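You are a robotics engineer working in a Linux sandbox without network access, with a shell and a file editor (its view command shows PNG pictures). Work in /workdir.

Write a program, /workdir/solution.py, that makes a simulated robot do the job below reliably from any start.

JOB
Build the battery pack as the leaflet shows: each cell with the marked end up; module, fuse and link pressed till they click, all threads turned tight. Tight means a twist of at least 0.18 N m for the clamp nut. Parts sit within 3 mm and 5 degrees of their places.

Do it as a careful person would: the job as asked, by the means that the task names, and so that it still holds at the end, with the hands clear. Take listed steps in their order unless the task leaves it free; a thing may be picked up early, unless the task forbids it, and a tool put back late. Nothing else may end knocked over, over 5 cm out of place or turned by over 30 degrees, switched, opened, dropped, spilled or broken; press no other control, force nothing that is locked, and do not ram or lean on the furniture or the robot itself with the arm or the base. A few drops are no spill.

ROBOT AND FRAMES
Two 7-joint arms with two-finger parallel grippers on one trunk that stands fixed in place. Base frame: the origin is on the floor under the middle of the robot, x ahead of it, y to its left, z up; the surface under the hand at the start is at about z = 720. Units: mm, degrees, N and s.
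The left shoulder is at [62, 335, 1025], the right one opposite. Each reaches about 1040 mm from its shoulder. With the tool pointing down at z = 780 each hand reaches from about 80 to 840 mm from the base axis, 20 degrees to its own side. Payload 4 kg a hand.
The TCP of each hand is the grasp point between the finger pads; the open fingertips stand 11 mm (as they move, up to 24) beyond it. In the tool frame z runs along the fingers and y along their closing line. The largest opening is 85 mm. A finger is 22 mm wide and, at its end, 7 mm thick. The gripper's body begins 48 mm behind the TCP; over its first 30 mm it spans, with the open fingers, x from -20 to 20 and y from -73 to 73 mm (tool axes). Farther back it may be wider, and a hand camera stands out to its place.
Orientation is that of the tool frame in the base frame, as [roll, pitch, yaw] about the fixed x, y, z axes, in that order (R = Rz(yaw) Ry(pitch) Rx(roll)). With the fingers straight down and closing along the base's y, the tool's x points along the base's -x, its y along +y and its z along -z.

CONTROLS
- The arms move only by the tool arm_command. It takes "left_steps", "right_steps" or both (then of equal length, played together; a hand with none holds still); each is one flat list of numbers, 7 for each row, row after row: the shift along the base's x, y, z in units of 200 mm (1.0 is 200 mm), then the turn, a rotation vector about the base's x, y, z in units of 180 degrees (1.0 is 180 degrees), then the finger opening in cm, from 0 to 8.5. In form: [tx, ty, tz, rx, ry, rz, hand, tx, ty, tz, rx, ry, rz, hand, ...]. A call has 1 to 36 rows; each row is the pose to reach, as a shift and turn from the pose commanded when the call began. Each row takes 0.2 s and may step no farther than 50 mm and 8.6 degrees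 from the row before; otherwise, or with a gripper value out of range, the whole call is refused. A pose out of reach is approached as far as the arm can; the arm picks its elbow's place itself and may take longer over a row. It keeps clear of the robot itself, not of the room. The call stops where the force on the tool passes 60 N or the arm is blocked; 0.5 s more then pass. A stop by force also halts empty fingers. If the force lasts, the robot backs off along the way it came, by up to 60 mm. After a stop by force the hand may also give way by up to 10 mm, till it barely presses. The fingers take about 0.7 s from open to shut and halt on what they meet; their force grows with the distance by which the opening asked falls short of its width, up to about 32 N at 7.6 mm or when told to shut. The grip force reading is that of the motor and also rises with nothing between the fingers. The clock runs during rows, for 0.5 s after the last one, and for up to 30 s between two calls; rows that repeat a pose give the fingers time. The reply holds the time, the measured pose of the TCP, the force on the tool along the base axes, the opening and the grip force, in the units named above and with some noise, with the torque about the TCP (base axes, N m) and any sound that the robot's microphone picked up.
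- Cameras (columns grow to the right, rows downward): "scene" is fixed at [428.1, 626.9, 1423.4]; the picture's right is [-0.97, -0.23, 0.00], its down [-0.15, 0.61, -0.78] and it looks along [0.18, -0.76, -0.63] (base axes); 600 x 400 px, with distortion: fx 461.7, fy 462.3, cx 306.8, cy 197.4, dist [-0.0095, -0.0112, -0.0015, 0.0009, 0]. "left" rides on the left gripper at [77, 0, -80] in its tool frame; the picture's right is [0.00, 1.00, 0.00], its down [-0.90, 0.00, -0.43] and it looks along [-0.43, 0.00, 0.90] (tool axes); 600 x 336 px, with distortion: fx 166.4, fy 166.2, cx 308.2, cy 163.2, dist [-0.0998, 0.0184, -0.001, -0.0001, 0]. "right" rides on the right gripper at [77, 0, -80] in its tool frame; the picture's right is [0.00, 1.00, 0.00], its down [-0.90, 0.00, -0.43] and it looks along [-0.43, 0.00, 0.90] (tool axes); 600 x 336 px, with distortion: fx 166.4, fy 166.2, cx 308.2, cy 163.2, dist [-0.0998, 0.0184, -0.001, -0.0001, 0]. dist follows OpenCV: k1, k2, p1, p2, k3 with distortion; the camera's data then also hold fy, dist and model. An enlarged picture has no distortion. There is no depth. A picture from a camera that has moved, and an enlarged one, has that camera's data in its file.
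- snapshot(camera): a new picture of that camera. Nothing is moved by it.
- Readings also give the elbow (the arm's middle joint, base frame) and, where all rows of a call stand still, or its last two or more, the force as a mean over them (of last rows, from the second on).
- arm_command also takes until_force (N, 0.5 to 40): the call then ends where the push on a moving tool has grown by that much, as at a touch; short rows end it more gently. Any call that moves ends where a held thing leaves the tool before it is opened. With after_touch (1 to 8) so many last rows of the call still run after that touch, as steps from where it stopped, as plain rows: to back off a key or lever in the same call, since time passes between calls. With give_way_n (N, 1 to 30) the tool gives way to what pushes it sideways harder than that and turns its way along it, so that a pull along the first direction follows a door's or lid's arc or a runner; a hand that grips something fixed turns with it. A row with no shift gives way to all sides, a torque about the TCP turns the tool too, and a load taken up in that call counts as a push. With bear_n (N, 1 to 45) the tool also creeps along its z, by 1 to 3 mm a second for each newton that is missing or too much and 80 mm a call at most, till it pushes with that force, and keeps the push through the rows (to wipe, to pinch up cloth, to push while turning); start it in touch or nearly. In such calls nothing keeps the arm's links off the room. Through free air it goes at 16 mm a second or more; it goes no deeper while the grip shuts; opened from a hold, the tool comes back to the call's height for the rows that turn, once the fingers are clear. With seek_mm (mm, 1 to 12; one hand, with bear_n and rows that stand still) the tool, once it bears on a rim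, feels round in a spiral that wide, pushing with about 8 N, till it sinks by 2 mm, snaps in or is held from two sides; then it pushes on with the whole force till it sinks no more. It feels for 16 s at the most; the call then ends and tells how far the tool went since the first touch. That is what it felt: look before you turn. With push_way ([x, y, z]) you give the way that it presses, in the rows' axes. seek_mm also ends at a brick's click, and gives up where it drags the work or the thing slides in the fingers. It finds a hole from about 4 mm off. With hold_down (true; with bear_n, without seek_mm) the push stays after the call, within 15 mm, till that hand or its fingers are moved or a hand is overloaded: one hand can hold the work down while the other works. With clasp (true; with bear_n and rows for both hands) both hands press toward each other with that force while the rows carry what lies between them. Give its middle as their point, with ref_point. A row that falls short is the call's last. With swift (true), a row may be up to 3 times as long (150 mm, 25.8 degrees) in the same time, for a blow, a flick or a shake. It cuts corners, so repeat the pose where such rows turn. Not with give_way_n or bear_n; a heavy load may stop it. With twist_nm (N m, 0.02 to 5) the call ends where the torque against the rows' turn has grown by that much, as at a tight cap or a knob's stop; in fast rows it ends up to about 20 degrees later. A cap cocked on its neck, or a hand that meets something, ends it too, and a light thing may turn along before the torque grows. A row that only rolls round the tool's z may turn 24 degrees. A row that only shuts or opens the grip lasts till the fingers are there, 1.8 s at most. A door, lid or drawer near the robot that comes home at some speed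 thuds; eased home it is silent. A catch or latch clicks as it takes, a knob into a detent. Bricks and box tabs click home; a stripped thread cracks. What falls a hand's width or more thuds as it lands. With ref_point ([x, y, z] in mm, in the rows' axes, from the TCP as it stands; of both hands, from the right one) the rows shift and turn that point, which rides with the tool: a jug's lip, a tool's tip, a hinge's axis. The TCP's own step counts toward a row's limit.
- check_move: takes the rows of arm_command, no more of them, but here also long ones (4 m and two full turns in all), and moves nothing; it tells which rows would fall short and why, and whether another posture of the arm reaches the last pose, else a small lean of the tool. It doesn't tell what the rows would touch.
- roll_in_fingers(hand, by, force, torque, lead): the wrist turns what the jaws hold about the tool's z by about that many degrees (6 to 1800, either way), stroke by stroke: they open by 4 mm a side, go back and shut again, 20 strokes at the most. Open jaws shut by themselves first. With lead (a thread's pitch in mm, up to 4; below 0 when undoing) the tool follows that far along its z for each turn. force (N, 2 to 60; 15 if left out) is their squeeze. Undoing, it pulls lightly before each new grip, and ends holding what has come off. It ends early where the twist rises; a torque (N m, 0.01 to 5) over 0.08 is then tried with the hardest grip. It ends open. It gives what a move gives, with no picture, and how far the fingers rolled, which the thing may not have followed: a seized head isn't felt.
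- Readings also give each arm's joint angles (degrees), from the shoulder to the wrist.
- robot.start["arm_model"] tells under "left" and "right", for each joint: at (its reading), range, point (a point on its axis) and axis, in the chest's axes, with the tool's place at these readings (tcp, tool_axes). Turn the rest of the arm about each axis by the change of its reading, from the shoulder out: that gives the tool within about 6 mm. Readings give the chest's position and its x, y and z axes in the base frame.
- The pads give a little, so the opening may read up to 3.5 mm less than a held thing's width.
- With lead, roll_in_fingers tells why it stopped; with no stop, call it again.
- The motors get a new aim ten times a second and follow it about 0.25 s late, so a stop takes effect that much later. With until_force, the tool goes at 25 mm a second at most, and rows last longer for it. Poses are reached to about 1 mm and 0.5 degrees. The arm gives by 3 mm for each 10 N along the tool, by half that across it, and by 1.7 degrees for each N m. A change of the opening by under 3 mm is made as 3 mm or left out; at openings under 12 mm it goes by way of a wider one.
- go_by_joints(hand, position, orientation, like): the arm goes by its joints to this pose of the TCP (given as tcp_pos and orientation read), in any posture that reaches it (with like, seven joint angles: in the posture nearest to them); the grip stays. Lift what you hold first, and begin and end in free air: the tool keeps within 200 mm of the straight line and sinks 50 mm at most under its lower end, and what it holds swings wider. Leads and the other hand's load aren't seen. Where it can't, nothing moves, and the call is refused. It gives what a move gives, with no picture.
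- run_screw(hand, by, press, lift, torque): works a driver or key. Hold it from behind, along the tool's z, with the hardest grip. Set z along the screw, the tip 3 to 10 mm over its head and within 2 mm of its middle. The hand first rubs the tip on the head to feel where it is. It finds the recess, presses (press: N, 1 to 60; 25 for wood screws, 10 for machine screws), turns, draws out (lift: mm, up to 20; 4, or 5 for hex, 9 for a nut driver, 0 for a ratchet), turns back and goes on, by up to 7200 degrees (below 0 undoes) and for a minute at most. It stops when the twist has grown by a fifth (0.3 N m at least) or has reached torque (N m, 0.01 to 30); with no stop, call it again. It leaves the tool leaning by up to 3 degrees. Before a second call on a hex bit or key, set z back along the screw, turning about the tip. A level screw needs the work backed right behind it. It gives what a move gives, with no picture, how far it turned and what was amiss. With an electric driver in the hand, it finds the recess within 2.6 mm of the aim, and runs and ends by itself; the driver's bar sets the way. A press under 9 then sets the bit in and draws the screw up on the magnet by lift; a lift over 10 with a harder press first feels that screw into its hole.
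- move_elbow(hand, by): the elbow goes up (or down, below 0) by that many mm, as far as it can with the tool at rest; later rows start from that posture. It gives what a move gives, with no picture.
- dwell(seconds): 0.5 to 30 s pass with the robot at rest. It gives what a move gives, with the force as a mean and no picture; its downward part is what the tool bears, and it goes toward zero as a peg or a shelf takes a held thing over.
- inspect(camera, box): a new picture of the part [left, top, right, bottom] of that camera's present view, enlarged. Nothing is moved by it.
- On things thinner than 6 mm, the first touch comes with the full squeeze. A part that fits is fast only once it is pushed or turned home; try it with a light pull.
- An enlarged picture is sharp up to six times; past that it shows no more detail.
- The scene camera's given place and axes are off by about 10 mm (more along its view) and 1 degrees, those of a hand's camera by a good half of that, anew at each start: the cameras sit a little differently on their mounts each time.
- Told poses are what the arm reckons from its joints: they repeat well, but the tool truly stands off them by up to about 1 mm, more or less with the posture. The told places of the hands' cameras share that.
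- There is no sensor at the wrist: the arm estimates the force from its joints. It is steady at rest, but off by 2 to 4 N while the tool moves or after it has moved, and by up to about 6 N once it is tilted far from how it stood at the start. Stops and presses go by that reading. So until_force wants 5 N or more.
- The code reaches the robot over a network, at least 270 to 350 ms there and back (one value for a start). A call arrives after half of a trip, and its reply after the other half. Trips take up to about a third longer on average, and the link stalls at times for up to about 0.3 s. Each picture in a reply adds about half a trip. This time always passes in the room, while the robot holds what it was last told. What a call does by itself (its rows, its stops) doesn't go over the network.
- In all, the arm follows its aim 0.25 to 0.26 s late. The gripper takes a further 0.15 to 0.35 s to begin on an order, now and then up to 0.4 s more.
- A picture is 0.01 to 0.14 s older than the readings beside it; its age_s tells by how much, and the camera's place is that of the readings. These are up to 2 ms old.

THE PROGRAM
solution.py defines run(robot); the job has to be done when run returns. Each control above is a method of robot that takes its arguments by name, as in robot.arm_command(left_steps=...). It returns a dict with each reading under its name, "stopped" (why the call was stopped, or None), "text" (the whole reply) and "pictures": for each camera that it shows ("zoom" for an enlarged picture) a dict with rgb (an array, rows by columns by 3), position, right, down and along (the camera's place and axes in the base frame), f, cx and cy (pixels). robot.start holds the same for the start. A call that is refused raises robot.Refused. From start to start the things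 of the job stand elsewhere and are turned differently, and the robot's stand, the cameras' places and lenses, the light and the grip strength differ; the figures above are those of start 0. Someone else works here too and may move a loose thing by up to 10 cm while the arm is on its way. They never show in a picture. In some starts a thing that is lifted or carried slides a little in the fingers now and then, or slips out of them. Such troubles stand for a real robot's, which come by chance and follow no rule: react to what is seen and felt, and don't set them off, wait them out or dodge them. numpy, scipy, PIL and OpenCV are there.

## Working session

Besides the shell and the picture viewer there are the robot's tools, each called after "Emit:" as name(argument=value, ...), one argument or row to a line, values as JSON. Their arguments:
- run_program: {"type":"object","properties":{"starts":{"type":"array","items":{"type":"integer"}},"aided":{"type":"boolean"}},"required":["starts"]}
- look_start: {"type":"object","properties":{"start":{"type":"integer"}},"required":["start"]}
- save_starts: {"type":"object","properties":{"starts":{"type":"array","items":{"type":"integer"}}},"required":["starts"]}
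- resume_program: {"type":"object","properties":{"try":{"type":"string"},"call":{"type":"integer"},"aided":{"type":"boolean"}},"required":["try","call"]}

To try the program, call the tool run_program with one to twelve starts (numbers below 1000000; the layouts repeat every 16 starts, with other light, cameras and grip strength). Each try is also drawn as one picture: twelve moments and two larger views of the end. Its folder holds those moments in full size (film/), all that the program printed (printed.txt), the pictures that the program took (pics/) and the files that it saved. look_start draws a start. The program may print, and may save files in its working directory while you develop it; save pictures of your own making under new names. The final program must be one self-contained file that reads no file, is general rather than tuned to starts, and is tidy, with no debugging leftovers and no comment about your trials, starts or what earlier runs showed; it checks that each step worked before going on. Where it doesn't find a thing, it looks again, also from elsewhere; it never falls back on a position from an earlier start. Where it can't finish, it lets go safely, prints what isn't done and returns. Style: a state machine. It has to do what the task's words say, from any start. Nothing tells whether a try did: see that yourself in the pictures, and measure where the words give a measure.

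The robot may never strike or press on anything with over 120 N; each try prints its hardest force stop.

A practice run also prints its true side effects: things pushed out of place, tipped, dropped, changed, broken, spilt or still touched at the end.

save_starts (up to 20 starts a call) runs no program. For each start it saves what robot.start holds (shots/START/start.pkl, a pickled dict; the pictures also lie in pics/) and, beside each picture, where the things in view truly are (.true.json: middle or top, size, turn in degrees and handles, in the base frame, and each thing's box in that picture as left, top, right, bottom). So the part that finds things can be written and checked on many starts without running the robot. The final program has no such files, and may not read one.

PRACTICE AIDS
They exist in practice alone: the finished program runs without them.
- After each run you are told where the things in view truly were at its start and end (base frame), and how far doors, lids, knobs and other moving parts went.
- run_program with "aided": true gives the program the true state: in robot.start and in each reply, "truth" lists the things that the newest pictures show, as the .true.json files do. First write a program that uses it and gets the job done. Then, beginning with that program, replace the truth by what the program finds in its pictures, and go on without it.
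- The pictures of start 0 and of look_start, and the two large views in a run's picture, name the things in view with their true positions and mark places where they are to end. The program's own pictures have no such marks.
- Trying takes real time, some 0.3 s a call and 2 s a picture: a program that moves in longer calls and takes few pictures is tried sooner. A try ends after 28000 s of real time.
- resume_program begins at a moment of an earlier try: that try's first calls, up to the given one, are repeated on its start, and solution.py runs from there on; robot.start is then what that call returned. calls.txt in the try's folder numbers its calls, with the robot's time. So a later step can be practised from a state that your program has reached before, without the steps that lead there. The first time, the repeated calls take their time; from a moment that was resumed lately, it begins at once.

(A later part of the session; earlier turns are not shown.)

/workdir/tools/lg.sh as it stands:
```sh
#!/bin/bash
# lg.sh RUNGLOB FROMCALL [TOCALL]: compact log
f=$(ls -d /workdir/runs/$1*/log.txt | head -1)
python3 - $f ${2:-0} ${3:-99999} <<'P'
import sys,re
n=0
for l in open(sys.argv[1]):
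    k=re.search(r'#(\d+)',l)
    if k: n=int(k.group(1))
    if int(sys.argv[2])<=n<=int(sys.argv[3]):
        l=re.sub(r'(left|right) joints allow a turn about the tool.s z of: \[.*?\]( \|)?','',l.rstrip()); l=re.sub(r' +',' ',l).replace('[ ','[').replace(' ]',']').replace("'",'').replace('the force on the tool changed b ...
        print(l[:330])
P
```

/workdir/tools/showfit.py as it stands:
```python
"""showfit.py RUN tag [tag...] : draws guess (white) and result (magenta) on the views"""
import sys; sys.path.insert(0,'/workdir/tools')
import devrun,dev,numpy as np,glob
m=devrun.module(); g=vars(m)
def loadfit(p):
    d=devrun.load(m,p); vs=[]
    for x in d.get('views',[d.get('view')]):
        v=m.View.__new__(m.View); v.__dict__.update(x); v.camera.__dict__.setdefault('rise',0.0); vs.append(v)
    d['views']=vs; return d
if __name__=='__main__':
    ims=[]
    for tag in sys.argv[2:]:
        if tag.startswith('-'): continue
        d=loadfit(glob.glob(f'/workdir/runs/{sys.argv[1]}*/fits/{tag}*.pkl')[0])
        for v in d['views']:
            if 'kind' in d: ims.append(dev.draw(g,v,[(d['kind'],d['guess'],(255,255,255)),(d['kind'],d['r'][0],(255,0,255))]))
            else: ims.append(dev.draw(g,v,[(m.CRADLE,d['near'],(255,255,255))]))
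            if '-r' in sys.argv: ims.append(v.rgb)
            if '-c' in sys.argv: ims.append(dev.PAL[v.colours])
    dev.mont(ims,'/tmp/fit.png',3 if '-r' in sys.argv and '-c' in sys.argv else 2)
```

```bash
cd /workdir && tools/lg.sh 054_start544 645 690 | cut -c1-330
```

```text
 #645 t1665 r p[547.1 87.2 802.1] w37.6 F[0 2 1] e[0.1 -0.4 0.4]
CHOOSE #645 t1665
FETCH #645 t1665 fuse>fuse [547. 85. 724.5] l+45/-90:0.0 l+45/175:2.7
 #647 t1671 r p[399.9 -520.1 1017.9] w37.6 F[0 2 1] e[-0. -0.1 -0.8]
 #649 t1680 l p[547.5 96.3 822.9] w38.0 F[0 1 0] e[0.6 0.1 -0.4]
 #650 t1681 l p[547.5 96.3 804.2] w38.0 F[1 0 -1] e[0.6 0.1 -0.5]
 fit 651_p25 confirm fuse step [1.97 -2.11 -0. 0. 0. -0.3] [0.62 0.83] err [1.94 -2.66 0.5] tilt 90.0/90
 #652 t1682 l p[549. 93.4 789.3] w38.0 F[0 2 0] e[0. -0.7 -0.4]
 #653 t1685 l {uf8} p[549.3 94.2 744.8] w38.0 F[1 0 -1] e[0.3 0.1 0.1]
 #654 t1687 l p[549.4 94.3 744.8] w28.8 F[0 1 0] e[0.4 0.2 0.1]
 #655 t1689 l p[549.5 93.9 805.4] w28.8 F[0 0 -1] e[0.5 -0.2 0.7]
INSERT #655 t1689
 #657 t1697 l p[559.6 -84.2 864.5] w28.8 F[-1 1 -1] e[0.2 0.3 0.2]
 label (8, array([1.92, 0.09, -0.5 , -0.06]))
 fit 659_o35 check_hold fuse step [-0.49 0. -0.24 0. 0.04 -0.] [0.48] err [3.03 0.42 -1.61] tilt 0.5/0
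 fit 659_o36 check_hold fuse step [-5.16 -0. 5.09 0. 0.58 -0.] [0.94] err [3.54 0.44 -8.68] tilt 0.7/0
 #661 t1700 l p[601.3 -84. 871.7] w28.8 F[-2 0 -1] e[-0.2 0.3 -0.1]
 #662 t1702 l p[602.3 -83.9 827.4] w28.8 F[-2 2 0] e[0.8 0.4 -0.4]
 #663 t1705 l {uf8} p[601.7 -84.2 786.4] w28.8 F[-1 1 -2] e[0.2 0.1 -0.1] S[0.2 0.2 13.7]0.1deg,y0.1
 #664 t1708 l {uf8} p[601.9 -84.7 775.1] w28.8 F[-1 1 0] e[0.4 -0.4 4.3] S[0.4 -0.3 2.4]0.1deg,y0.1 STOP11: TOUCH
WORK_IN #664 t1708
 #665 t1712 l {rock: 8} p[602. -85.6 775.] w28.8 F[-1 1 8] e[1.4 -2. -0.1] S[0.7 -1.2 2.4]0.5deg,y-0.1
 #666 t1714 l p[602. -85.7 774.9] w28.8 F[-2 2 3] e[0. -0.1 -0.1] S[0.8 -1.4 2.4]0.7deg,y-0.1
PRESS #666 t1714
 #667 t1717 l {bear_n: 12} p[602. -85.7 774.9] w28.8 F[-1 2 14] e[-0.5 -0.1 -0.4] S[0.8 -1.4 2.4]0.7deg,y-0.2
 #668 t1720 l {bear_n: 18} p[602. -85.7 774.8] w28.8 F[-2 2 20] e[3.2 -3.1 10.4] S[0.8 -1.5 2.3]0.7deg,y-0.2
 #669 t1722 l p[602.1 -86.9 774.8] w28.8 F[-2 1 1] e[0.1 -1.2 0.] S[1. -2.6 2.3]0.7deg,y-0.1
 fit 670_o37 check_hold fuse step [-0.09 0. 0.06 -0. 0.04 0.] [0.92] err [3.98 -0.42 -8.61] tilt 0.8/0
RELEASE #670 t1722
 #671 t1724 l p[602.5 -86.3 773.8] w34.8 F[-2 0 -1] e[0.5 -0.6 -1.]
 #672 t1726 l p[602.1 -85.9 834.3] w34.8 F[-2 0 -1] e[0.1 -0.2 -0.5]
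 fit 673_o38 stands_at fuse step [0. 0. 0. 0. 0. 0.] [0.] err [50.84 -16.76 22.13] tilt 0.8/90
CHECK_SEAT #673 t1726
 #675 t1733 l p[398.3 518.5 1019.5] w34.8 F[0 2 1] e[0.1 -0.4 -0.]
 #677 t1738 r p[613.9 -88.8 865.7] w84.8 F[1 0 0] e[0. 0.7 -1.]
 #680 t1745 r p[559.3 -117.9 867.1] w84.8 F[1 0 0] e[0.2 -0.2 0.3]
 fit 681_o39 stands_at fuse step [2.17 3.36 0.58 -0.89 0.45 -0.12] [0.16] err [52.14 -10.77 22.54] tilt 1.0/90
 fit 681_o40 check_seat fuse step [1.27 3.42 1.86 -1.08 0.86 -0.5] [0.16] err [51.21 -10.73 23.83] tilt 1.4/90
PRINT Setback in check_seat: the fuse is not in its seat
 truth [(cradle, [647, -77, 765], 0), (cell, [666, -90, 764], 0), (cell, [660, -162, 764], 180), (cell, [670, -43, 764], 0), (cell, [668, -66, 764], 180), (cell, [664, -114, 764], 180), (cell, [672, -19, 764], 180), (cell, [674, 5, 764], 0), (cell, [662, -138, 764], 0), (clamp, [666, -79, 793], 0), (strip, [666, -78, 805], 0), (
RECOVER #681 t1745
 #682 t1746 l p[398.5 518.4 1019.4] w34.8 F[-1 1 0] e[0.2 -0.1 -0.1]
 #683 t1747 r p[559.3 -117.9 867.] w84.8 F[1 0 0] e[0. 0. -0.1]
 #684 t1748 l p[398.5 518.4 1019.4] w34.8 F[-1 1 0] e[0.2 -0.1 -0.1]
 #685 t1749 l p[398.5 518.4 1019.5] w34.8 F[-1 1 0] e[0.1 -0.1 0.]
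 #686 t1750 r p[559.3 -118.2 898.9] w84.8 F[1 0 -1] e[0. -0.3 0.1]
 #687 t1752 r p[520.7 -118.2 999.] w84.8 F[0 1 -1] e[0.3 -0.2 0.2]
UNFOLD #687 t1752
 #688 t1759 r go_by_joints{position: [480, -330, 1040]} p[479.7 -329.8 1039.7] w84.8 F[0 1 0]
 #689 t1762 l go_by_joints{position: [480, 330, 1040]} p[480.3 329.6 1040.1] w34.8 F[1 1 0]
SURVEY #689 t1762
```

```bash
cd /workdir && tools/lg.sh 054_start544 590 646 | grep -v '^ #' | cut -c1-250; python3 tools/showfit.py 054_start544 651_p25 659_o35 659_o36 670_o37 673_o38 681_o39
```

```text
 label (8, array([0.8 , -0.53, -0.12, -0.18]))
 tq [-0.27, 0.12, -0.04] [(cradle, [647, -77, 765], -95.0), (clamp, [666, -79, 793], 0), (strip, [666, -78, 805], 0), (nut, [676, 28, 810], 0), (nut, [658, -185, 810], 0)]
CHOOSE #604 t1585
FETCH #604 t1585 guard module>guard module [774.68 -474.59 728.3] r-15/84:1.6 r-15/175:0.2
 fit 609_p23 confirm guard module step [-0.4 -0.18 0. 0. -0. 0.14] [0.82 0.98] err [0.29 0.23 -0.3] tilt 0.0/0
INSERT #613 t1605
 label (8, array([-1.45, 0.4 , -0.35, -0.06]))
 fit 617_o32 check_hold guard module step [-0.16 0.01 -0.04 -0. -0. 0.] [0.94] err [-0.08 -0.08 0.11] tilt 0.4/0
WORK_IN #622 t1620
PRESS #624 t1625
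 tq [-0.21, 0.03, 0.03] [(cradle, [647, -77, 765], -95.0), (clamp, [666, -79, 793], 0), (strip, [666, -78, 805], 0), (nut, [676, 28, 810], 0), (nut, [658, -185, 810], 0), (module, [625, -15, 742], 1)]
RELEASE #628 t1634
 fit 631_o33 stands_at guard module step [0.94 -0.1 0.07 0.11 -0.4 0.03] [0.97] err [0.32 0.48 0.29] tilt 0.7/0
CHOOSE #631 t1637
FETCH #631 t1637 fuse>[547. 85.] [654.22 -317.5 724.5] r+0/162:0.0 r+0/-90:0.1
 fit 634_p24 confirm fuse step [-0.04 -0.58 -0. -0. -0. 0.03] [0.97 0.95] err [0.88 -0.42 0.5] tilt 90.0/90
SET_DOWN #638 t1651
 fit 641_o34 check_hold fuse step [-0.79 -0. -0.41 -0. 0.01 0.] [0.87] err [1.01 0.25 0.17] tilt 89.6/90
CHOOSE #645 t1665
FETCH #645 t1665 fuse>fuse [547. 85. 724.5] l+45/-90:0.0 l+45/175:2.7
```

View /tmp/fit.png

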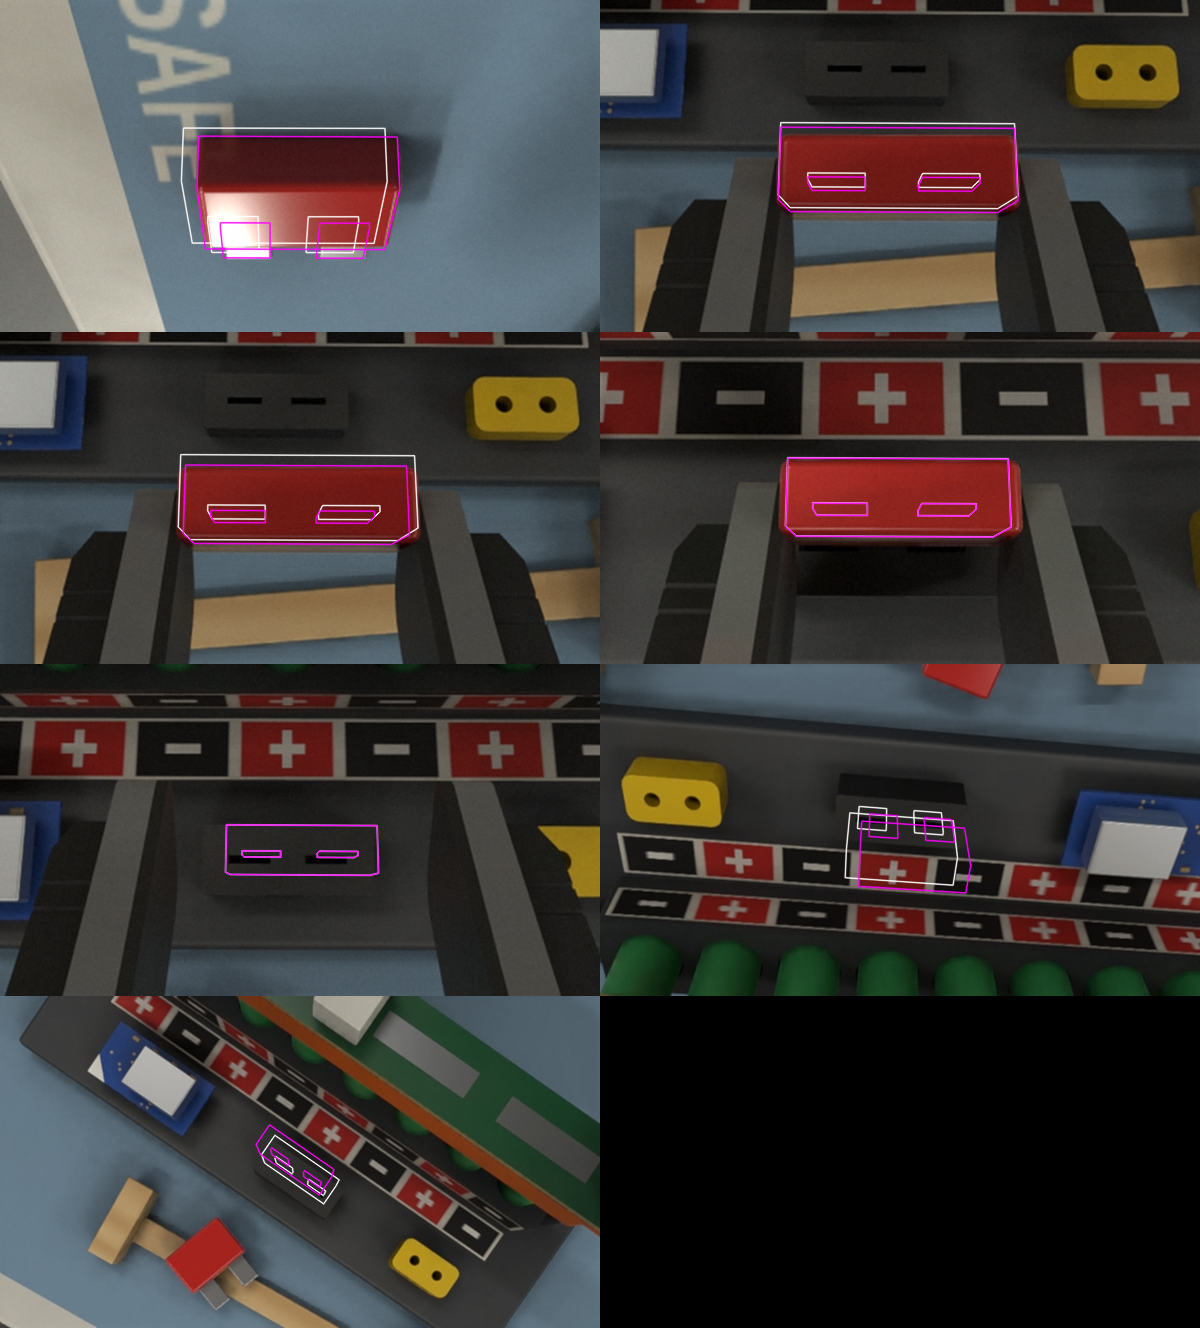

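```bash
cd /workdir && cat src/c_vision.py
```

```text
# ---------------------------------------------------------------- finding things in pictures

def likeness(kind, views, turn, places, most=400):
    """How well the part, so turned, fits the views at each of these places: about 1 at best."""
    points, normals, codes = kind.spots
    points, normals, halo, halo_normals = (apply(turn, each) for each in (points, normals, *kind.halo))
    chosen = sample(np.flatnonzero((points[:, 2] > kind.buried) & (normals[:, 2] > -0.9)), most)
    points, normals, codes = points[chosen], normals[chosen], codes[chosen]
    halo, halo_normals = sample(halo, most // 2), sample(halo_normals, most // 2)
    groups = 1.0 * (codes[:, None] == np.unique(codes))
    credit, seen = np.zeros((2, len(places), groups.shape[1]))
    spill, around = np.zeros((2, len(places)))
    for view in views:
        shown = view.shows(places, margin=np.ptp(points, axis=0).max() / 2)
        toward = unit(view.pose[:3, 3] - places[shown])
        colours = view.colour_at(view.project(places[shown, None] + points))
        weights = np.maximum(toward @ normals.T - 0.15, 0) * (colours != HIDDEN)
        credit[shown] += (weights * ((colours == codes) - 0.5 * (colours == COLOUR_CODE["mat"]))) @ groups
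        seen[shown] += weights @ groups
        colours = view.colour_at(view.project(places[shown, None] + halo))
        weights = (np.abs(toward @ halo_normals.T) < 0.5) & (colours != HIDDEN)
        spill[shown] += (weights & (colours == COLOUR_CODE[kind.colour])).sum(axis=1)
        around[shown] += weights.sum(axis=1)
    shares = np.sqrt(seen)
    return dot(shares, credit / (seen + 0.5)) / (shares.sum(axis=1) + 0.1) - 0.8 * spill / (around + 1)


def likeness_at(kind, views, pose):
    return likeness(kind, views, shifted(pose, -pose[:3, 3]), pose[None, :3, 3])[0]


def coloured_places(colour, views, places, margin):
    """Those places near which the colour shows in a fair share of the views."""
    votes, voters = np.zeros((2, len(places)))
    offsets = grid([-margin, 0, margin], [-margin, 0, margin], [0])
    for view in views:
        shown = np.flatnonzero(view.shows(places))
        colours = view.colour_at(view.project(places[shown, None] + offsets))
        votes[shown] += (colours == COLOUR_CODE[colour]).any(axis=1)
        voters[shown] += (colours != HIDDEN).all(axis=1)
    return places[votes > 0.45 * voters]


def search(kind, views, area, rests, most=1, floors=0.0):
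    """The likeliest poses, well apart, with their likeness.

    A rest is a height over the table with the turns to try there. The floors tell how high each place is filled.
    """
    found = []
    for height, turns in rests:
        places = np.c_[area, np.full(len(area), TABLE + height)][np.full(len(area), height) > floors]
        places = coloured_places(kind.colour, views, places, 0.42 * kind.size[0])
        rough = sample(places, 20000 // len(turns))
        if len(places):
            scores = np.array([likeness(kind, views, turn, rough, 50) for turn in turns])
            leads = np.argsort(-scores, axis=None)[:15 + 6 * most]
            for which in np.unique(leads // len(rough)):
                near = cKDTree(rough[leads[leads // len(rough) == which] % len(rough)]).query(places)[0] < 14
                found += [(score, shifted(turns[which], place))
                          for score, place in zip(likeness(kind, views, turns[which], places[near]), places[near])]
    best = []
    for score, pose in sorted(found, key=lambda entry: -entry[0]):
        if len(best) < most and all(norm(pose[:2, 3] - other[:2, 3]) > 17 for _, other in best):
            best.append((score, pose))
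    return best


def outline_points(kind, solid, pose, view):
    """Points where a vivid colour ends on the outline of one solid of a part.

    Returns the points, the directions out of that colour in the picture, and the colour's codes.
    """
    pixels = view.project(apply(pose, solid.corners))
    starts = cv2.convexHull(pixels.astype(np.float32), returnPoints=False).ravel()
    ends = np.roll(starts, -1)
    sides = pixels[ends] - pixels[starts]
    lengths = np.r_[0, np.cumsum(norm(solid.corners[ends] - solid.corners[starts], axis=1))]
    along = spaced(0.4, lengths[-1] - 0.4, max(lengths[-1] / 160, 1.2))
    side = np.searchsorted(lengths, along) - 1
    share = ((along - lengths[side]) / np.diff(lengths)[side])[:, None]
    points = solid.corners[starts[side]] * (1 - share) + solid.corners[ends[side]] * share
    outward = unit(sides[side, ::-1] * [1, -1])
    outward *= np.sign(dot(outward, pixels[starts[side]] - pixels.mean(axis=0)))[:, None]
    camera = inv(pose) @ view.pose
    eye, aside = camera[:3, 3], 0.4 * outward @ camera[:3, :2].T
    inner, outer = kind.colours_along(eye, np.vstack([points - aside, points + aside]) - eye).reshape(2, -1)
    within = points - 3 * aside
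    mirrored = solid.grazed(eye, within - eye) & (view.colour_at(view.project(apply(pose, within))) != inner)
    keep = (inner == COLOUR_CODE[solid.colour]) & (outer != inner) & ~mirrored
    if COLOUR_CODE[solid.colour] not in VIVID:
        inner, outward, keep = outer, -outward, keep & np.isin(outer, VIVID)
    return apply(pose, points[keep]), outward[keep], inner[keep]


def outlines(kind, views, pose):
    """Each view that has any of the part's outline, with the points, directions and colours of that."""
    found = []
    for view in views:
        pieces = [outline_points(kind, solid, pose, view) for solid in kind.solids if solid.colour]
        found.append((view, *map(np.concatenate, zip(*pieces))))
    return [outline for outline in found if len(outline[1])]


def find_edges(view, points, outward, codes, reach):
    """Where its colour ends, within reach of each outline point.

    Returns the points that could be seen, the normals of the planes from the camera through their
    edges, and which of them had an edge.
    """
    scale = view.f / norm(points.mean(axis=0) - view.pose[:3, 3])
    band = int(np.clip(round(scale), 2, 5))
    offsets = np.arange(-int(reach * scale) - 2 * band, int(reach * scale) + 2 * band + 1)
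    centres = view.project(points)
    colours = view.colour_at(centres[:, None] + offsets[:, None] * outward[:, None])
    sums = [np.cumsum(mask, axis=1) for mask in (colours == codes[:, None], colours == HIDDEN)]
    inner, middle, outer = sums[0][:, :-2 * band], sums[0][:, band:-band], sums[0][:, 2 * band:]
    fall = (2 * middle - inner - outer) / band * (sums[1][:, 2 * band:] == sums[1][:, :-2 * band])
    cuts = offsets[band:-band] + 0.5
    best = np.argmax(fall - 0.3 * np.abs(cuts) / cuts[-1], axis=1)
    edges = centres + cuts[best, None] * outward
    profile = view.rgb_at(edges[:, None] + np.linspace(-2.5, 2.5, 11)[:, None] * outward[:, None])
    contrast = profile[:, :1] - profile[:, -1:]
    inside = np.clip(dot(profile - profile[:, -1:], contrast) / (dot(contrast, contrast) + 1), 0, 1)
    edges += (inside.sum(axis=1) / 2 - 2.75)[:, None] * outward
    planes = unit(np.c_[outward, -dot(outward, edges - view.centre) / view.f] @ view.pose[:3, :3].T)
    found = fall.max(axis=1) > 0.7
    seen = found | (view.colour_at(centres) != HIDDEN)
    return points[seen], planes[seen], found[seen]


def snap_outline(kind, views, guess, spread):
    """Of many poses spread round the guess, the one with most of its outline near an edge of its colour."""
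    pose, best = guess, np.zeros(6)
    for narrowing, band in ((1.0, 1.3), (0.35, 0.9), (0.12, 0.6)):
        tries = np.vstack([best, best + narrowing * np.random.default_rng(0).normal(size=(1200, 6))])
        steps, found = (tries - best) @ spread, outlines(kind, views, pose)
        every = 1 + sum(len(outline[1]) for outline in found) // 300
        hits = [np.zeros((len(steps), 1))]
        for view, *outline in found:
            points, outward, codes = (each[::every] for each in outline)
            swings = np.cross(np.radians(steps[:, None, 3:]), points - pose[:3, 3])
            pixels = view.project(points + steps[:, None, :3] + swings)
            across = outward * max(band * view.f / norm(pose[:3, 3] - view.pose[:3, 3]), 1.5)
            inner, outer = view.colour_at(pixels - across), view.colour_at(pixels + across)
            hits.append((inner == codes) & (outer != codes) & (outer != HIDDEN))
        winner = np.argmax(np.hstack(hits).mean(axis=1) - 0.012 * dot(tries, tries))
        pose, best = stepped(pose, steps[winner]), tries[winner]
    return pose


def fit_outline(kind, views, guess, play, axes=np.eye(3), reach=2.0):
    """Moves the part till its outlines lie on the edges in the views.

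    play tells how far the guess may be off, along and about the given axes. Returns the pose and the
    share of the visible outline that lies on an edge.
    """
    spread = np.kron(np.eye(2), axes.T) * np.array(play, float)[:, None]
    pose, prior, share = snap_outline(kind, views, guess, spread), inv(spread).T, 0.0
    for reach in np.maximum(reach * np.array([1, 1, 0.6, 0.35, 0.2]), 1.2):
        rows = [np.zeros((0, 8))]
        for view, *outline in outlines(kind, views, pose):
            points, planes, found = find_edges(view, *outline, reach)
            levers = np.radians(np.cross(points - pose[:3, 3], planes))
            rows.append(np.c_[planes, levers, dot(planes, view.pose[:3, 3] - points), found])
        rows = np.vstack(rows)
        slopes, gaps = rows[rows[:, 7] > 0, :6], rows[rows[:, 7] > 0, 6]
        if len(gaps) < 8:
            return pose, 0.0
        step, moved = np.zeros(6), step_between(guess, pose)
        for width in reach * np.array([0.8, 0.4, 0.25]):
            weights = np.sqrt(160 * len(views) / max(len(gaps), 60) / (1 + ((gaps - slopes @ step) / width) ** 2))
            step = np.linalg.lstsq(np.vstack([slopes * weights[:, None], prior]),
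                                   np.r_[gaps * weights, -prior @ moved], rcond=None)[0]
        pose, share = stepped(pose, step), np.sum(np.abs(gaps - slopes @ step) < 0.8) / len(rows)
    return pose, share


def stands_at(kind, views, pose):
    """Whether the views show the part at this pose, not leaning."""
    lean = 0.1 if kind.long else 2
    found, share = fit_outline(kind, views, pose, [1.5, 1.5, 1, lean, lean, 1.5])
    step = step_between(pose, found)
    return share > (0.62 if len(views) == 1 else 0.45) and norm(step[:2]) < 4.5 and norm(step[3:5]) < 7


def overhang(view, pose):
    """How far the clamp lies along its length from this pose, to judge by its end that is far from the camera."""
    way, lengths = pose[:3, 1] * np.sign(dot(pose[:3, 1], view.pose[:3, 2])), spaced(0, 200, 4)
    points = pose[:3, 3] + grid([-8, 0, 8], lengths) @ [pose[:3, 0], way]
    orange = (view.colour_at(view.project(points)) == COLOUR_CODE["orange"]).reshape(3, -1).any(axis=0)
    return way * (lengths[orange][-1] - CLAMP.size[1] / 2 if orange.any() else 0)


def pin_contrast(kind, views, pose):
    """How clearly a part's pins stand out from what lies beside them: 0 to 1."""
    contrasts = [np.zeros(1)]
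    for view, pin in itertools.product(views, kind.solids[1:] if kind.pins else []):
        aside = np.ptp(pin.outline[:, 1]) / 2 + 1.8
        points = grid([0], pin.outline[:, 1].mean() + [-aside, 0, aside], spaced(pin.bottom + 2.5, pin.top - 2, 1))
        eye = apply(inv(pose), view.pose[:3, 3])
        hidden = kind.solids[0].entry(eye, points - eye) < 1
        pixels = view.project(apply(pose, points))
        seen = ~(hidden | (view.colour_at(pixels) == HIDDEN)).reshape(3, -1).any(axis=0)
        left, middle, right = view.rgb_at(pixels.reshape(3, -1, 2))
        contrasts.append(np.sqrt(np.maximum(dot(middle - left, middle - right), 0))[seen])
    return min(np.concatenate(contrasts).mean() / 60, 1)


def fit_part(kind, views, guess, play, reach=2.0):
    """Fits a lying part. Returns its pose, likeness and share of outline.

    Which way round it lies is only decided from several views, since in one its body may hide its pins.
    """
    pose, share = fit_outline(kind, views, guess, play, reach=reach)
    if len(kind.lookalikes) > 1 and len(views) > 1:
        pose = max((pose @ turn for turn in kind.lookalikes),
                   key=lambda pose: likeness_at(kind, views, pose) + pin_contrast(kind, views, pose))
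    return pose, likeness_at(kind, views, pose), share


# ---------------------------------------------------------------- the cradle's label

LABEL_HEIGHT = TABLE + PLATE
LABEL_CORNERS = grid([-14, 14], [-104, 104], [0, 22])
MARKS = [(slot % 2 == 1, pose) for slot, y in enumerate(SLOT_Y)
         for pose in (frame(0, y, 0), frame(8.1, y, 13.8, pitch=-90))]
MARK_CORNERS = np.vstack([apply(pose, grid([-6, 6], [-12, 12], [0])) for _, pose in MARKS])
ROW_BOX = np.array([[(8.5, -116, 0), (36, 116, 70)]])
FINGERTIPS = np.array([(11, 46.7, 8.6), (11, -46.7, 8.6)])
ROUND_FINGERTIPS = grid([11], [-68, 68], [-28, 28])
FINE = 0.25     # spacing of the samples in which marks are looked for


def readable_marks(camera, tool, screens):
    """How much of the label shows from this tool pose in the cradle's frame: 0 to 8.

    A screen is a frame that rides on the tool, with the boxes in it that block the view.
    """
    eye = tool @ camera.on_tool
    local = apply(inv(eye), MARK_CORNERS)
    clear = np.all(np.abs(local[:, :2]) < (1.2, 0.85) * local[:, 2:], axis=1)
    for pose, boxes in [(np.eye(4), ROW_BOX)] + [(tool @ pose, boxes) for pose, boxes in screens]:
        clear &= ~crosses(boxes, apply(inv(pose), eye[:3, 3]), apply(inv(pose), MARK_CORNERS))
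    facing = [angle(eye[:3, 3] - pose[:3, 3], pose[:3, 2]) < 60 for _, pose in MARKS]
    return (clear.reshape(-1, 4).all(axis=1) & facing).reshape(-1, 2).any(axis=1).sum()


def summit(profile):
    """Where a profile peaks, in samples from its middle; NaN if it does so at one of its ends."""
    at = np.argmax(profile)
    if not 0 < at < len(profile) - 1:
        return np.nan
    low, top, high = profile[at - 1:at + 2]
    return at - (len(profile) - 1) / 2 + (low - high) / (2 * (low - 2 * top + high) - 1e-9)


def flat_patch(length, width):
    """Points that cover a rectangle, as rows and columns."""
    x, y = np.meshgrid(spaced(-length / 2, length / 2, FINE), spaced(-width / 2, width / 2, FINE), indexing="ij")
    return np.stack([x, y, 0 * x], -1)


def read_marks(view, cradle):
    """The middles of the label's plus and minus marks: in the cradle's frame and in the picture."""
    patch, mark_patch = flat_patch(27, 36), flat_patch(14, 23)
    u, v = np.abs(mark_patch[..., 0]), np.abs(mark_patch[..., 1])
    minus = (v < 4) & (u < 1) | (v > 10.7) | (u > 6.2)
    found = []
    for plus, mark in MARKS:
        pose = cradle @ mark
        sight, covered = view.pose[:3, 3] - pose[:3, 3], view.colour_at(view.project(apply(pose, mark_patch[::8, ::8])))
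        if angle(sight, pose[:3, 2]) > 68 or np.any(covered == HIDDEN):
            continue
        shape = (minus | plus & (v < 1) & (u < 4.3)).astype(np.float32)
        shape = cv2.GaussianBlur(shape, (0, 0), 0.8 * norm(sight) / view.f / FINE)
        whiteness = view.rgb_at(view.project(apply(pose, patch))).min(axis=2)
        match = cv2.matchTemplate(whiteness, shape, cv2.TM_CCOEFF_NORMED)
        shift = FINE * np.array([summit(match.max(axis=1)), summit(match.max(axis=0)), 0])
        if match.max() > 0.6 and np.isfinite(shift).all():
            found.append(np.r_[mark[:3, 3], view.project(apply(pose, shift))])
    return np.reshape(found, (-1, 5))


def read_fingertips(views):
    """The tips of the light stripes on the open pads: in the tool frame and in the first of the views."""
    def colours(tip, patch):
        return np.array([view.rgb_at(view.project(apply(view.tool @ frame(*tip, pitch=-90), patch))) for view in views])

    stripe, asides, changes = (np.abs(flat_patch(1, 9)[:1, :, 1]) < 3.1).astype(np.float32), [], []
    for tip in FINGERTIPS:
        flanks = np.minimum(colours(tip, flat_patch(12, 21) - (17, 0, 0)).min(axis=3).mean(axis=(0, 1)), 110)
        asides.append(FINE * summit(cv2.matchTemplate(flanks[None], stripe, cv2.TM_CCOEFF_NORMED)[0]))
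        ends = colours(tip, flat_patch(17, 3) + (0, np.nan_to_num(asides[-1]), 0)).mean(axis=2)
        changes.append(norm(ends[:, 3:] - ends[:, :-3], axis=2).max(axis=0))
    first = np.argmax(np.max(changes, axis=0) > 0.4 * np.max(changes))
    near = np.abs(np.arange(len(changes[0])) - first - 2) < 7
    steps = np.array([(0, aside, FINE * summit(change * near)) for aside, change in zip(asides, changes)])
    if not np.isfinite(steps).all():
        raise Setback("the fingertips could not be made out")
    return np.c_[FINGERTIPS, views[0].project(apply(views[0].tool, FINGERTIPS + steps))]


def sight_label(view, near):
    """Looks for the label round this pose. Returns the cradle's rough pose and the marks, or None."""
    area = near[:2, 3] + grid(spaced(-21, 21, 3), spaced(-21, 21, 3))
    turns = [frame(yaw=heading(near) + turn) for turn in spaced(-6, 6, 2)]
    found = [pose for score, pose in search(CRADLE, [view], area, [(near[2, 3] - TABLE, turns)]) if score > 0.35]
    found += [snap_outline(CRADLE, [view], pose, np.diag([3, 4, 0, 0, 0, 1.5])) for pose in found]
    marks, pose = max(((read_marks(view, pose), pose) for pose in [near] + found), key=lambda pair: len(pair[0]))
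    if len(marks) < 3:
        return None
    pose = fit_label(view, marks, pose, rise=10)
    marks = read_marks(view, pose)
    return (pose, marks) if len(marks) >= 4 and np.ptp(marks[:, 1]) > 70 else None


def unmistakable(sighting):
    """Whether so much of the label was read that it cannot have been taken for itself two slots further on."""
    return bool(sighting) and np.ptp(sighting[1][:, 1]) > 130


def misses(view, pose, marks):
    """How far the marks of a thing at this pose lie from where they were read, in units of their accuracy."""
    points = apply(pose, marks[:, :3])
    scale = norm(view.pose[:3, 3] - points, axis=1)[:, None] / view.f
    return ((view.project(points) - marks[:, 3:]) * scale).ravel() / 0.08


def fit_label(view, marks, guess, rise=0.7):
    """The cradle's pose from the marks in one view; rise tells how far the guess may be off in height."""
    def residuals(x):
        return np.r_[misses(view, frame(*x[:3], yaw=x[3]), marks), (x[2] - guess[2, 3]) / rise]

    x = least_squares(residuals, np.r_[guess[:3, 3], heading(guess)], loss="soft_l1").x
    return frame(*x[:3], yaw=x[3])


def fit_camera(camera, sightings, guess, tip_views=()):
    """Finds the camera's place on its tool, and the tool's on its arm. Returns the cradle's pose.

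    It takes views of the label, in each of which the arm is a little off, and of the fingertips.
    """
    tips = read_fingertips(tip_views) if tip_views else None
    spread = np.repeat([1.5, 8, 0.5] + [0.5, 0.1] * len(sightings), 3)

    def residuals(x):
        pose, steps = frame(*x[:3], yaw=x[3]), x[7:].reshape(-1, 6)
        camera.offset, camera.correction = frame(*x[4:7]), stepped(np.eye(4), steps[0])
        seen = [misses(view, stepped(pose, step), marks) for (view, marks), step in zip(sightings, steps[1:])]
        seen += [misses(view, view.tool, tips) for view in tip_views[:1]]
        return np.r_[np.concatenate(seen), (x[2] - LABEL_HEIGHT) / 0.7, x[4:] / spread]

    start = np.r_[guess[:2, 3], LABEL_HEIGHT, heading(guess), 0, 0, 0, step_between(np.eye(4), camera.correction)]
    x = least_squares(residuals, np.r_[start, np.zeros(6 * len(sightings))], loss="soft_l1").x
    left = np.abs(residuals(x))
    if np.median(left) > 2 or left[-len(spread):].max() > 6:
        raise Setback("the views of the label do not agree")
    return frame(*x[:3], yaw=x[3])
```

```bash
cd /workdir && cat src/c_view.py; cat tools/showfit.py
```

```text
# ---------------------------------------------------------------- pictures

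HIDDEN = 255


def picture_pose(picture):
    pose = np.eye(4)
    axes = np.array([picture["right"], picture["down"], picture["along"]]).T
    pose[:3, :3], pose[:3, 3] = Rotation.from_matrix(axes).as_matrix(), picture["position"]
    return pose


class Camera:
    """A hand camera: where it is said to sit, the measured correction to that, and its colour cast."""

    def __init__(self, picture, tool):
        self.f, self.centre = picture["f"], np.array([picture["cx"], picture["cy"]])
        self.distortion = picture["dist"][:2]
        self.size = np.array(picture["rgb"].shape[1::-1], float)
        self.told = inv(tool) @ picture_pose(picture)
        self.correction = np.eye(4)
        self.gain = np.ones(3)
        self.offset = np.eye(4)     # the true tool in the frame that its arm reckons
        self.rise = 0.0             # and how much higher that arm stands

    def true_tool(self, told):
        return shifted(told @ self.offset, UP * self.rise)

    @property
    def on_tool(self):
        return self.told @ self.correction

    def box_round(self, tool, points):
        local = apply(inv(tool @ self.on_tool), points)
        flat = np.clip(local[:, :2] / np.maximum(local[:, 2:], 1), -2, 2)
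        radius = np.minimum(dot(flat, flat), 4)[:, None]
        pixels = self.centre + self.f * flat * (1 + self.distortion[0] * radius + self.distortion[1] * radius ** 2)
        low, high = np.clip(pixels.min(axis=0), 0, self.size), np.clip(pixels.max(axis=0), 0, self.size)
        half = np.clip((high - low) / 2 + 2, self.size / 12, self.size / 2)
        middle = np.clip((low + high) / 2, half, self.size - half)
        return np.clip(np.r_[middle - half, middle + half], 0, np.r_[self.size, self.size])


class View:
    """An undistorted picture, with the pose and the opening of the hand that took it."""

    def __init__(self, picture, camera, opening):
        self.rgb, self.f, self.centre = picture["rgb"], picture["f"], np.array([picture["cx"], picture["cy"]])
        self.camera, self.told, self.opening = camera, picture_pose(picture), opening

    @property
    def tool(self):
        return self.camera.true_tool(self.told @ inv(self.camera.told))

    @property
    def pose(self):
        return self.tool @ self.camera.on_tool

    def project(self, points):
        pose = self.pose
        local = (points - pose[:3, 3]) @ pose[:3, :3]
        return self.centre + self.f * local[..., :2] / np.maximum(local[..., 2:], 1e-3)

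    def shows(self, points, margin=0.0):
        """Which points lie in the picture, or no more than margin outside it."""
        half = np.array(self.rgb.shape[1::-1]) / 2
        depth = (points - self.pose[:3, 3]) @ self.pose[:3, 2]
        outside = (np.abs(self.project(points) - half) - half).max(axis=1)
        return (depth > 30) & (outside * depth < margin * self.f)

    @cached_property
    def colours(self):
        """The colour code of each pixel; 0 for none of the known ones, HIDDEN behind the fingers."""
        tinted = cv2.GaussianBlur(self.rgb.astype(np.float32), (0, 0), 0.7) * np.float32(self.camera.gain / 255)
        hsv = cv2.cvtColor(tinted, cv2.COLOR_RGB2HSV)
        hsv[..., 0] = (hsv[..., 0] + 60) % 360 - 60
        codes = np.zeros(hsv.shape[:2], np.uint8)
        for name, ranges in reversed(COLOURS.items()):
            codes[cv2.inRange(hsv, *np.transpose(ranges)) > 0] = COLOUR_CODE[name]
        for box in gripper_boxes(self.opening)[:6] + [[-1.0] * 3, [1.0] * 3]:
            pixels = self.project(apply(self.tool, box_corners(box[None])))
            cv2.fillConvexPoly(codes, cv2.convexHull(pixels.round().astype(np.int32)), HIDDEN)
        return np.pad(codes[1:-1, 1:-1], 1, constant_values=HIDDEN)

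    def refresh(self):
        """To be called when the camera's calibration has changed."""
        self.__dict__.pop("colours", None)

    def colour_at(self, pixels):
        height, width = self.colours.shape
        return self.colours[np.clip(pixels[..., 1] + 0.5, 0, height - 1).astype(int),
                            np.clip(pixels[..., 0] + 0.5, 0, width - 1).astype(int)]

    def rgb_at(self, pixels):
        return cv2.remap(self.rgb, pixels.astype(np.float32), None, cv2.INTER_LINEAR).astype(np.float32)


def balance_colours(camera, views):
    """Sets the camera's gains so that the mat, the commonest bluish thing on the bench, has its tint."""
    bench = grid(spaced(500, 760, 6), spaced(-350, 300, 6), [TABLE])
    seen = np.vstack([view.rgb_at(view.project(bench)[None])[0] for view in views])
    seen = seen[seen.sum(axis=1) > 120]
    blueness = (seen[:, 2] - seen[:, 0]) / seen.sum(axis=1)
    camera.gain = MAT_TINT / np.median(seen[blueness > np.median(blueness)], axis=0)

"""showfit.py RUN tag [tag...] : draws guess (white) and result (magenta) on the views"""
import sys; sys.path.insert(0,'/workdir/tools')
import devrun,dev,numpy as np,glob
m=devrun.module(); g=vars(m)
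def loadfit(p):
    d=devrun.load(m,p); vs=[]
    for x in d.get('views',[d.get('view')]):
        v=m.View.__new__(m.View); v.__dict__.update(x); v.camera.__dict__.setdefault('rise',0.0); vs.append(v)
    d['views']=vs; return d
if __name__=='__main__':
    ims=[]
    for tag in sys.argv[2:]:
        if tag.startswith('-'): continue
        d=loadfit(glob.glob(f'/workdir/runs/{sys.argv[1]}*/fits/{tag}*.pkl')[0])
        for v in d['views']:
            if 'kind' in d: ims.append(dev.draw(g,v,[(d['kind'],d['guess'],(255,255,255)),(d['kind'],d['r'][0],(255,0,255))]))
            else: ims.append(dev.draw(g,v,[(m.CRADLE,d['near'],(255,255,255))]))
            if '-r' in sys.argv: ims.append(v.rgb)
            if '-c' in sys.argv: ims.append(dev.PAL[v.colours])
    dev.mont(ims,'/tmp/fit.png',3 if '-r' in sys.argv and '-c' in sys.argv else 2)
```

```bash
cd /workdir && tools/lg.sh 054_start556 548 615 | cut -c1-230
```

```text
 #549 t1485 r p[637.1 13.9 868.8] w24.0 F[-1 0 0] e[-0.2 -0.9 0.3]
 #550 t1487 r p[637.5 14.9 824.8] w24.0 F[1 0 1] e[0.2 0.1 0.]
 #551 t1490 r {uf8} p[636.8 15. 779.1] w24.0 F[1 -1 1] e[-0.5 0.2 -0.4] S[-0.5 0.2 9.3]0.0deg,y0.2
 #552 t1492 r {uf8} p[637.1 15.3 775.6] w24.0 F[1 0 1] e[-0.2 0.5 7.8] S[-0.2 0.5 5.8]0.0deg,y0.2 STOP8: TOUCH
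WORK_IN #552 t1492
 #553 t1497 r {rock: 8} p[637.1 15.3 774.5] w24.0 F[0 0 8] e[0.8 1.1 -1.1] S[-0.2 0.6 4.7]0.2deg,y0.1
 #554 t1498 r p[637.2 15.4 774.6] w24.0 F[1 0 3] e[0.1 0.1 0.1] S[-0.2 0.6 4.8]0.2deg,y0.1
PRESS #554 t1498
 #555 t1502 r {bear_n: 12} p[636.7 15.1 774.4] w24.0 F[1 0 12] e[-0.3 -0.2 -0.1] S[-0.3 0.6 4.7]0.7deg,y0.1
 #556 t1505 r {bear_n: 17} p[636.6 15. 769.8] w24.0 F[5 2 15] e[3. 1.7 4.5] S[-0.3 0.2 0.]0.8deg,y0.1 heard: snap
 tq [-0.03, -0.09, -0.15] [(cradle, [667, -38, 765], -90.0), (clamp, [686, -39, 793], 0), (strip, [686, -39, 805], 0), (nut, [686, 69, 810], 0), (nut, [687, -145, 810], 0), (module, [639, 21, 742], 1)]
 #558 t1507 r p[636.7 15.1 769.8] w24.0 F[1 0 4] e[0.1 0.1 0.] S[-0.2 0.3 0.]0.8deg,y0.2
RELEASE #558 t1507
 #559 t1508 r p[636.7 14.8 768.4] w30.0 F[1 0 1] e[0.1 -0.2 -1.4]
 #560 t1511 r p[636.5 15.2 829.1] w30.0 F[1 1 1] e[-0.1 0.2 -0.7]
 fit 561_o38 stands_at guard module step [0.13 0.05 -0.2 0.3 0.81 0.04] [0.95] err [0.46 0.24 -0.04] tilt 0.3/1
CHOOSE #561 t1511
FETCH #561 t1511 fuse>fuse [745.11 -467.07 724.5] r-45/-119:0.2 r-45/0:4.5
 #563 t1517 r p[740.5 -475.7 805.3] w37.5 F[1 0 2] e[0.1 -0. -1.2]
 fit 564_p23 confirm fuse step [-0.15 -0.42 -0. 0. -0. -0.18] [0.97 1.] err [-0.32 -0.64 0.5] tilt 90.0/90
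 #565 t1518 r p[740.5 -476.2 790.9] w38.0 F[1 0 3] e[0.3 -0.1 -0.6]
 #566 t1521 r {uf8} p[740.4 -476.1 745.8] w37.5 F[0 2 3] e[0.2 -0. -0.7]
 #567 t1523 r p[740.1 -476. 745.7] w28.8 F[1 2 3] e[-0.1 0.1 -0.8]
 #568 t1525 r p[739.7 -476.4 806.1] w28.8 F[0 1 1] e[-0.5 -0.3 -0.4]
INSERT #568 t1525
 #570 t1531 r p[618.7 -51.1 861.6] w28.8 F[1 0 2] e[0.1 0.1 -0.6]
 label (14, array([-0.4 , 0.33, 0.16, 0.15]))
 fit 572_o39 check_hold fuse step [-0.23 -0.01 -0.22 0. 0.01 0.] [0.] err [-0.43 0.47 4.65] tilt 0.1/1
 fit 572_o40 check_hold fuse step [0.31 -0. 6.92 -0. 0.08 -0.] [0.91] err [4.25 0.54 -0.75] tilt 0.1/1
 #574 t1534 r p[613.6 -51.3 867.4] w28.8 F[3 0 1] e[0.1 -0.3 0.1]
 #575 t1536 r p[613.7 -51. 823.7] w28.8 F[3 0 2] e[0.2 0. -0.2]
 #576 t1539 r {uf8} p[613.4 -51.3 782.8] w28.8 F[3 -1 2] e[-0.1 -0.3 0.2] S[-0.1 -0.5 13.9]0.1deg,y-0.3
 #577 t1541 r {uf8} p[614.1 -51. 780.3] w28.8 F[2 0 2] e[0.6 0. 13.4] S[0.6 -0.2 11.4]0.1deg,y-0.3 STOP7: TOUCH
WORK_IN #577 t1541
 #578 t1546 r {rock: 8} p[612.9 -51.2 779.9] w28.8 F[2 1 8] e[0.5 0.4 -0.4] S[-0.5 -0.2 11.1]0.4deg,y0.0
 #579 t1551 r {bear_n: 9, seek_mm: 2.5} p[609. -50.6 768.5] w28.8 F[2 -1 2] e[-3.4 1. -6.5] S[-4.5 0.1 -0.4]0.1deg,y-0.7 the right tool went since the first touch: [-3.9, 0.5, -11.4] | STOP2: it sank and bears again, or is held fr
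 #580 t1553 r {bear_n: 9} p[609.4 -50.2 768.3] w28.8 F[0 -2 8] e[0.4 0.4 -0.2] S[-0.4 0.1 -0.5]0.4deg,y-0.8
 #581 t1554 r p[609.2 -50.6 769.1] w28.8 F[2 0 2] e[-0.2 -0.4 0.8] S[-0.6 -0.2 0.3]0.3deg,y-0.7
PRESS #581 t1554
 #582 t1557 r {bear_n: 12} p[608.9 -50.6 768.1] w28.8 F[2 0 13] e[-0.7 -0.4 -0.3] S[-0.7 -0.1 -0.4]1.1deg,y-0.7
 #583 t1560 r {bear_n: 18} p[609.1 -50.7 768.2] w28.8 F[1 0 2] e[3.2 1.5 9.5] S[-0.6 -0.3 -0.5]0.6deg,y-0.7 stops so far: 1, the hardest at 60 N | STOP11: the force on the tool passed its limit at 60 N (the readings are from after
 #584 t1561 r p[609. -50.7 768.3] w28.8 F[1 0 2] e[-0.1 0. 0.1] S[-0.7 -0.4 -0.3]0.7deg,y-0.7 stops so far: 1, the hardest at 60 N
 fit 585_o41 check_hold fuse step [-2.09 -0. -1.75 -0. -0.01 0.] [0.92] err [6.1 -0.33 -0.46] tilt 0.7/6
PRINT Setback in press: the fuse has not clearly gone into its socket
 truth [(cradle, [667, -38, 765], 0), (cell, [686, -2, 764], 0), (cell, [687, -74, 764], 180), (cell, [687, -51, 764], 0), (cell, [686, 22, 764], 180), (cell, [687, -98, 764], 0), (cell, [686, -27, 764], 180), (cell, [686, 45, 764
RECOVER #585 t1561
 #586 t1563 l p[400.5 518.7 1019.9] w34.0 F[0 -1 -1] e[0.1 -0.2 0.] stops so far: 1, the hardest at 60 N
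 #587 t1564 r p[609. -50.7 768.4] w28.8 F[1 0 2] e[0. -0. 0.1] stops so far: 1, the hardest at 60 N
 #588 t1566 r p[609.1 -50.4 774.7] w28.8 F[2 1 0] e[0.1 0.3 0.4] stops so far: 1, the hardest at 60 N
 #589 t1569 r p[608.9 -50.5 877.6] w28.8 F[4 1 1] e[-0.1 0.1 0.2] stops so far: 1, the hardest at 60 N
INSERT #589 t1569
 #591 t1571 r p[609.7 -50.7 864.5] w28.8 F[1 -1 2] e[0. -0. -0.1] stops so far: 1, the hardest at 60 N
 label (14, array([3.58, -0.08, -0.08, -0.02]))
 fit 593_o42 check_hold fuse step [-0.01 0. -0.13 0. -0.01 -0.] [0.76] err [5.2 0.03 -0.19] tilt 0.2/6
 fit 593_o43 check_hold fuse step [0.55 -0. -0.85 0. -0.01 -0.] [0.8] err [4.29 0.02 -0.08] tilt 0.2/6
 fit 593_o44 check_hold fuse step [0.25 -0. -0.41 0. -0.94 -0.] [0.78] err [4.91 0.03 -0.17] tilt 1.0/6
 #595 t1575 r p[613.4 -50.8 864.7] w28.8 F[2 0 0] e[0.1 -0.1 0.2] stops so far: 1, the hardest at 60 N
 #596 t1576 r p[613. -51.3 820.6] w28.8 F[3 0 3] e[-0.3 -0.5 -0.3] stops so far: 1, the hardest at 60 N
 #597 t1579 r {uf8} p[613.3 -50.4 779.5] w28.8 F[2 0 3] e[-0. 0.4 -0.1] S[-0. 0.4 13.6]0.0deg,y0.1 stops so far: 1, the hardest at 60 N
 #598 t1582 r {uf8} p[612.6 -51. 766.5] w28.8 F[-2 0 8] e[-0.7 -0.2 2.6] S[-0.7 -0.3 0.7]0.2deg,y-0.0 stops so far: 1, the hardest at 60 N
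WORK_IN #598 t1582
 #599 t1584 r {bear_n: 9} p[612.7 -50.9 766.5] w28.8 F[-2 0 8] e[-0.6 -0.1 2.6] S[-0.6 -0.2 0.7]0.2deg,y-0.0 stops so far: 1, the hardest at 60 N
 #600 t1585 r p[612.7 -50.9 767.7] w28.8 F[2 0 2] e[0. 0. 1.2] S[-0.6 -0.1 1.8]0.0deg,y0.1 stops so far: 1, the hardest at 60 N
PRESS #600 t1585
 #601 t1588 r {bear_n: 12} p[612.2 -50.7 766.3] w28.8 F[5 1 11] e[-0.5 0.2 -0.2] S[-0.9 0.2 0.8]0.9deg,y0.2 stops so far: 1, the hardest at 60 N
 #602 t1592 r {bear_n: 18} p[612.2 -50.8 766.3] w28.8 F[5 1 18] e[2.7 1.9 8.3] S[-1. 0.1 0.7]0.7deg,y0.2 stops so far: 1, the hardest at 60 N
 #603 t1593 r p[612.8 -50.2 769.1] w28.8 F[1 0 1] e[0.6 0.6 2.8] S[-0.4 0.7 3.4]0.4deg,y0.4 stops so far: 1, the hardest at 60 N
 fit 604_o45 check_hold fuse step [-0.02 -0. -0.18 0. -0.01 -0.] [0.92] err [5.51 0.42 -0.24] tilt 0.5/6
RELEASE #604 t1593
 #605 t1595 r p[612.6 -50.3 770.] w34.8 F[2 0 1] e[0.4 0.5 3.7] stops so far: 1, the hardest at 60 N
 #606 t1598 r p[613.1 -50.2 829.5] w34.8 F[3 0 0] e[0.9 0.6 3.2] stops so far: 1, the hardest at 60 N
 fit 607_o46 stands_at fuse step [-0.46 -0.01 -0.43 0.06 -0.01 -0.01] [0.19] err [21.54 0.09 21.48] tilt 0.5/114
CHECK_SEAT #607 t1598
 #609 t1602 r p[633.5 -53.6 867.9] w85.2 F[1 0 2] e[0. 0.1 0.4] stops so far: 1, the hardest at 60 N
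 #612 t1608 r p[575.9 -83.4 868.7] w85.2 F[2 1 2] e[-0.4 0. 0.8] stops so far: 1, the hardest at 60 N
 fit 613_o47 stands_at fuse step [-1.09 -0. 0.04 -0.62 0.41 -0.04] [0.] err [21.38 -0.68 20.42] tilt 0.7/114
 fit 613_o48 check_seat fuse step [2.3 4.84 3.76 -3.11 1.63 -0.39] [0.22] err [24.65 3.93 24.16] tilt 3.5/114
PRINT Setback in check_seat: the fuse is not in its seat
 truth [(cradle, [667, -38, 765], 0), (cell, [686, -2, 764], 0), (cell, [687, -74, 764], 180), (cell, [687, -51, 764], 0), (cell, [686, 22, 764], 180), (cell, [687, -98, 764], 0), (cell, [687, -27, 764], 180), (cell, [686, 46, 764
RECOVER #613 t1608
 #614 t1610 l p[400.5 518.7 1019.9] w34.0 F[1 -2 0] e[0. 0. 0.] stops so far: 1, the hardest at 60 N
 #615 t1611 r p[575.8 -83.4 868.5] w85.2 F[2 1 2] e[-0.1 0. -0.2] stops so far: 1, the hardest at 60 N
```

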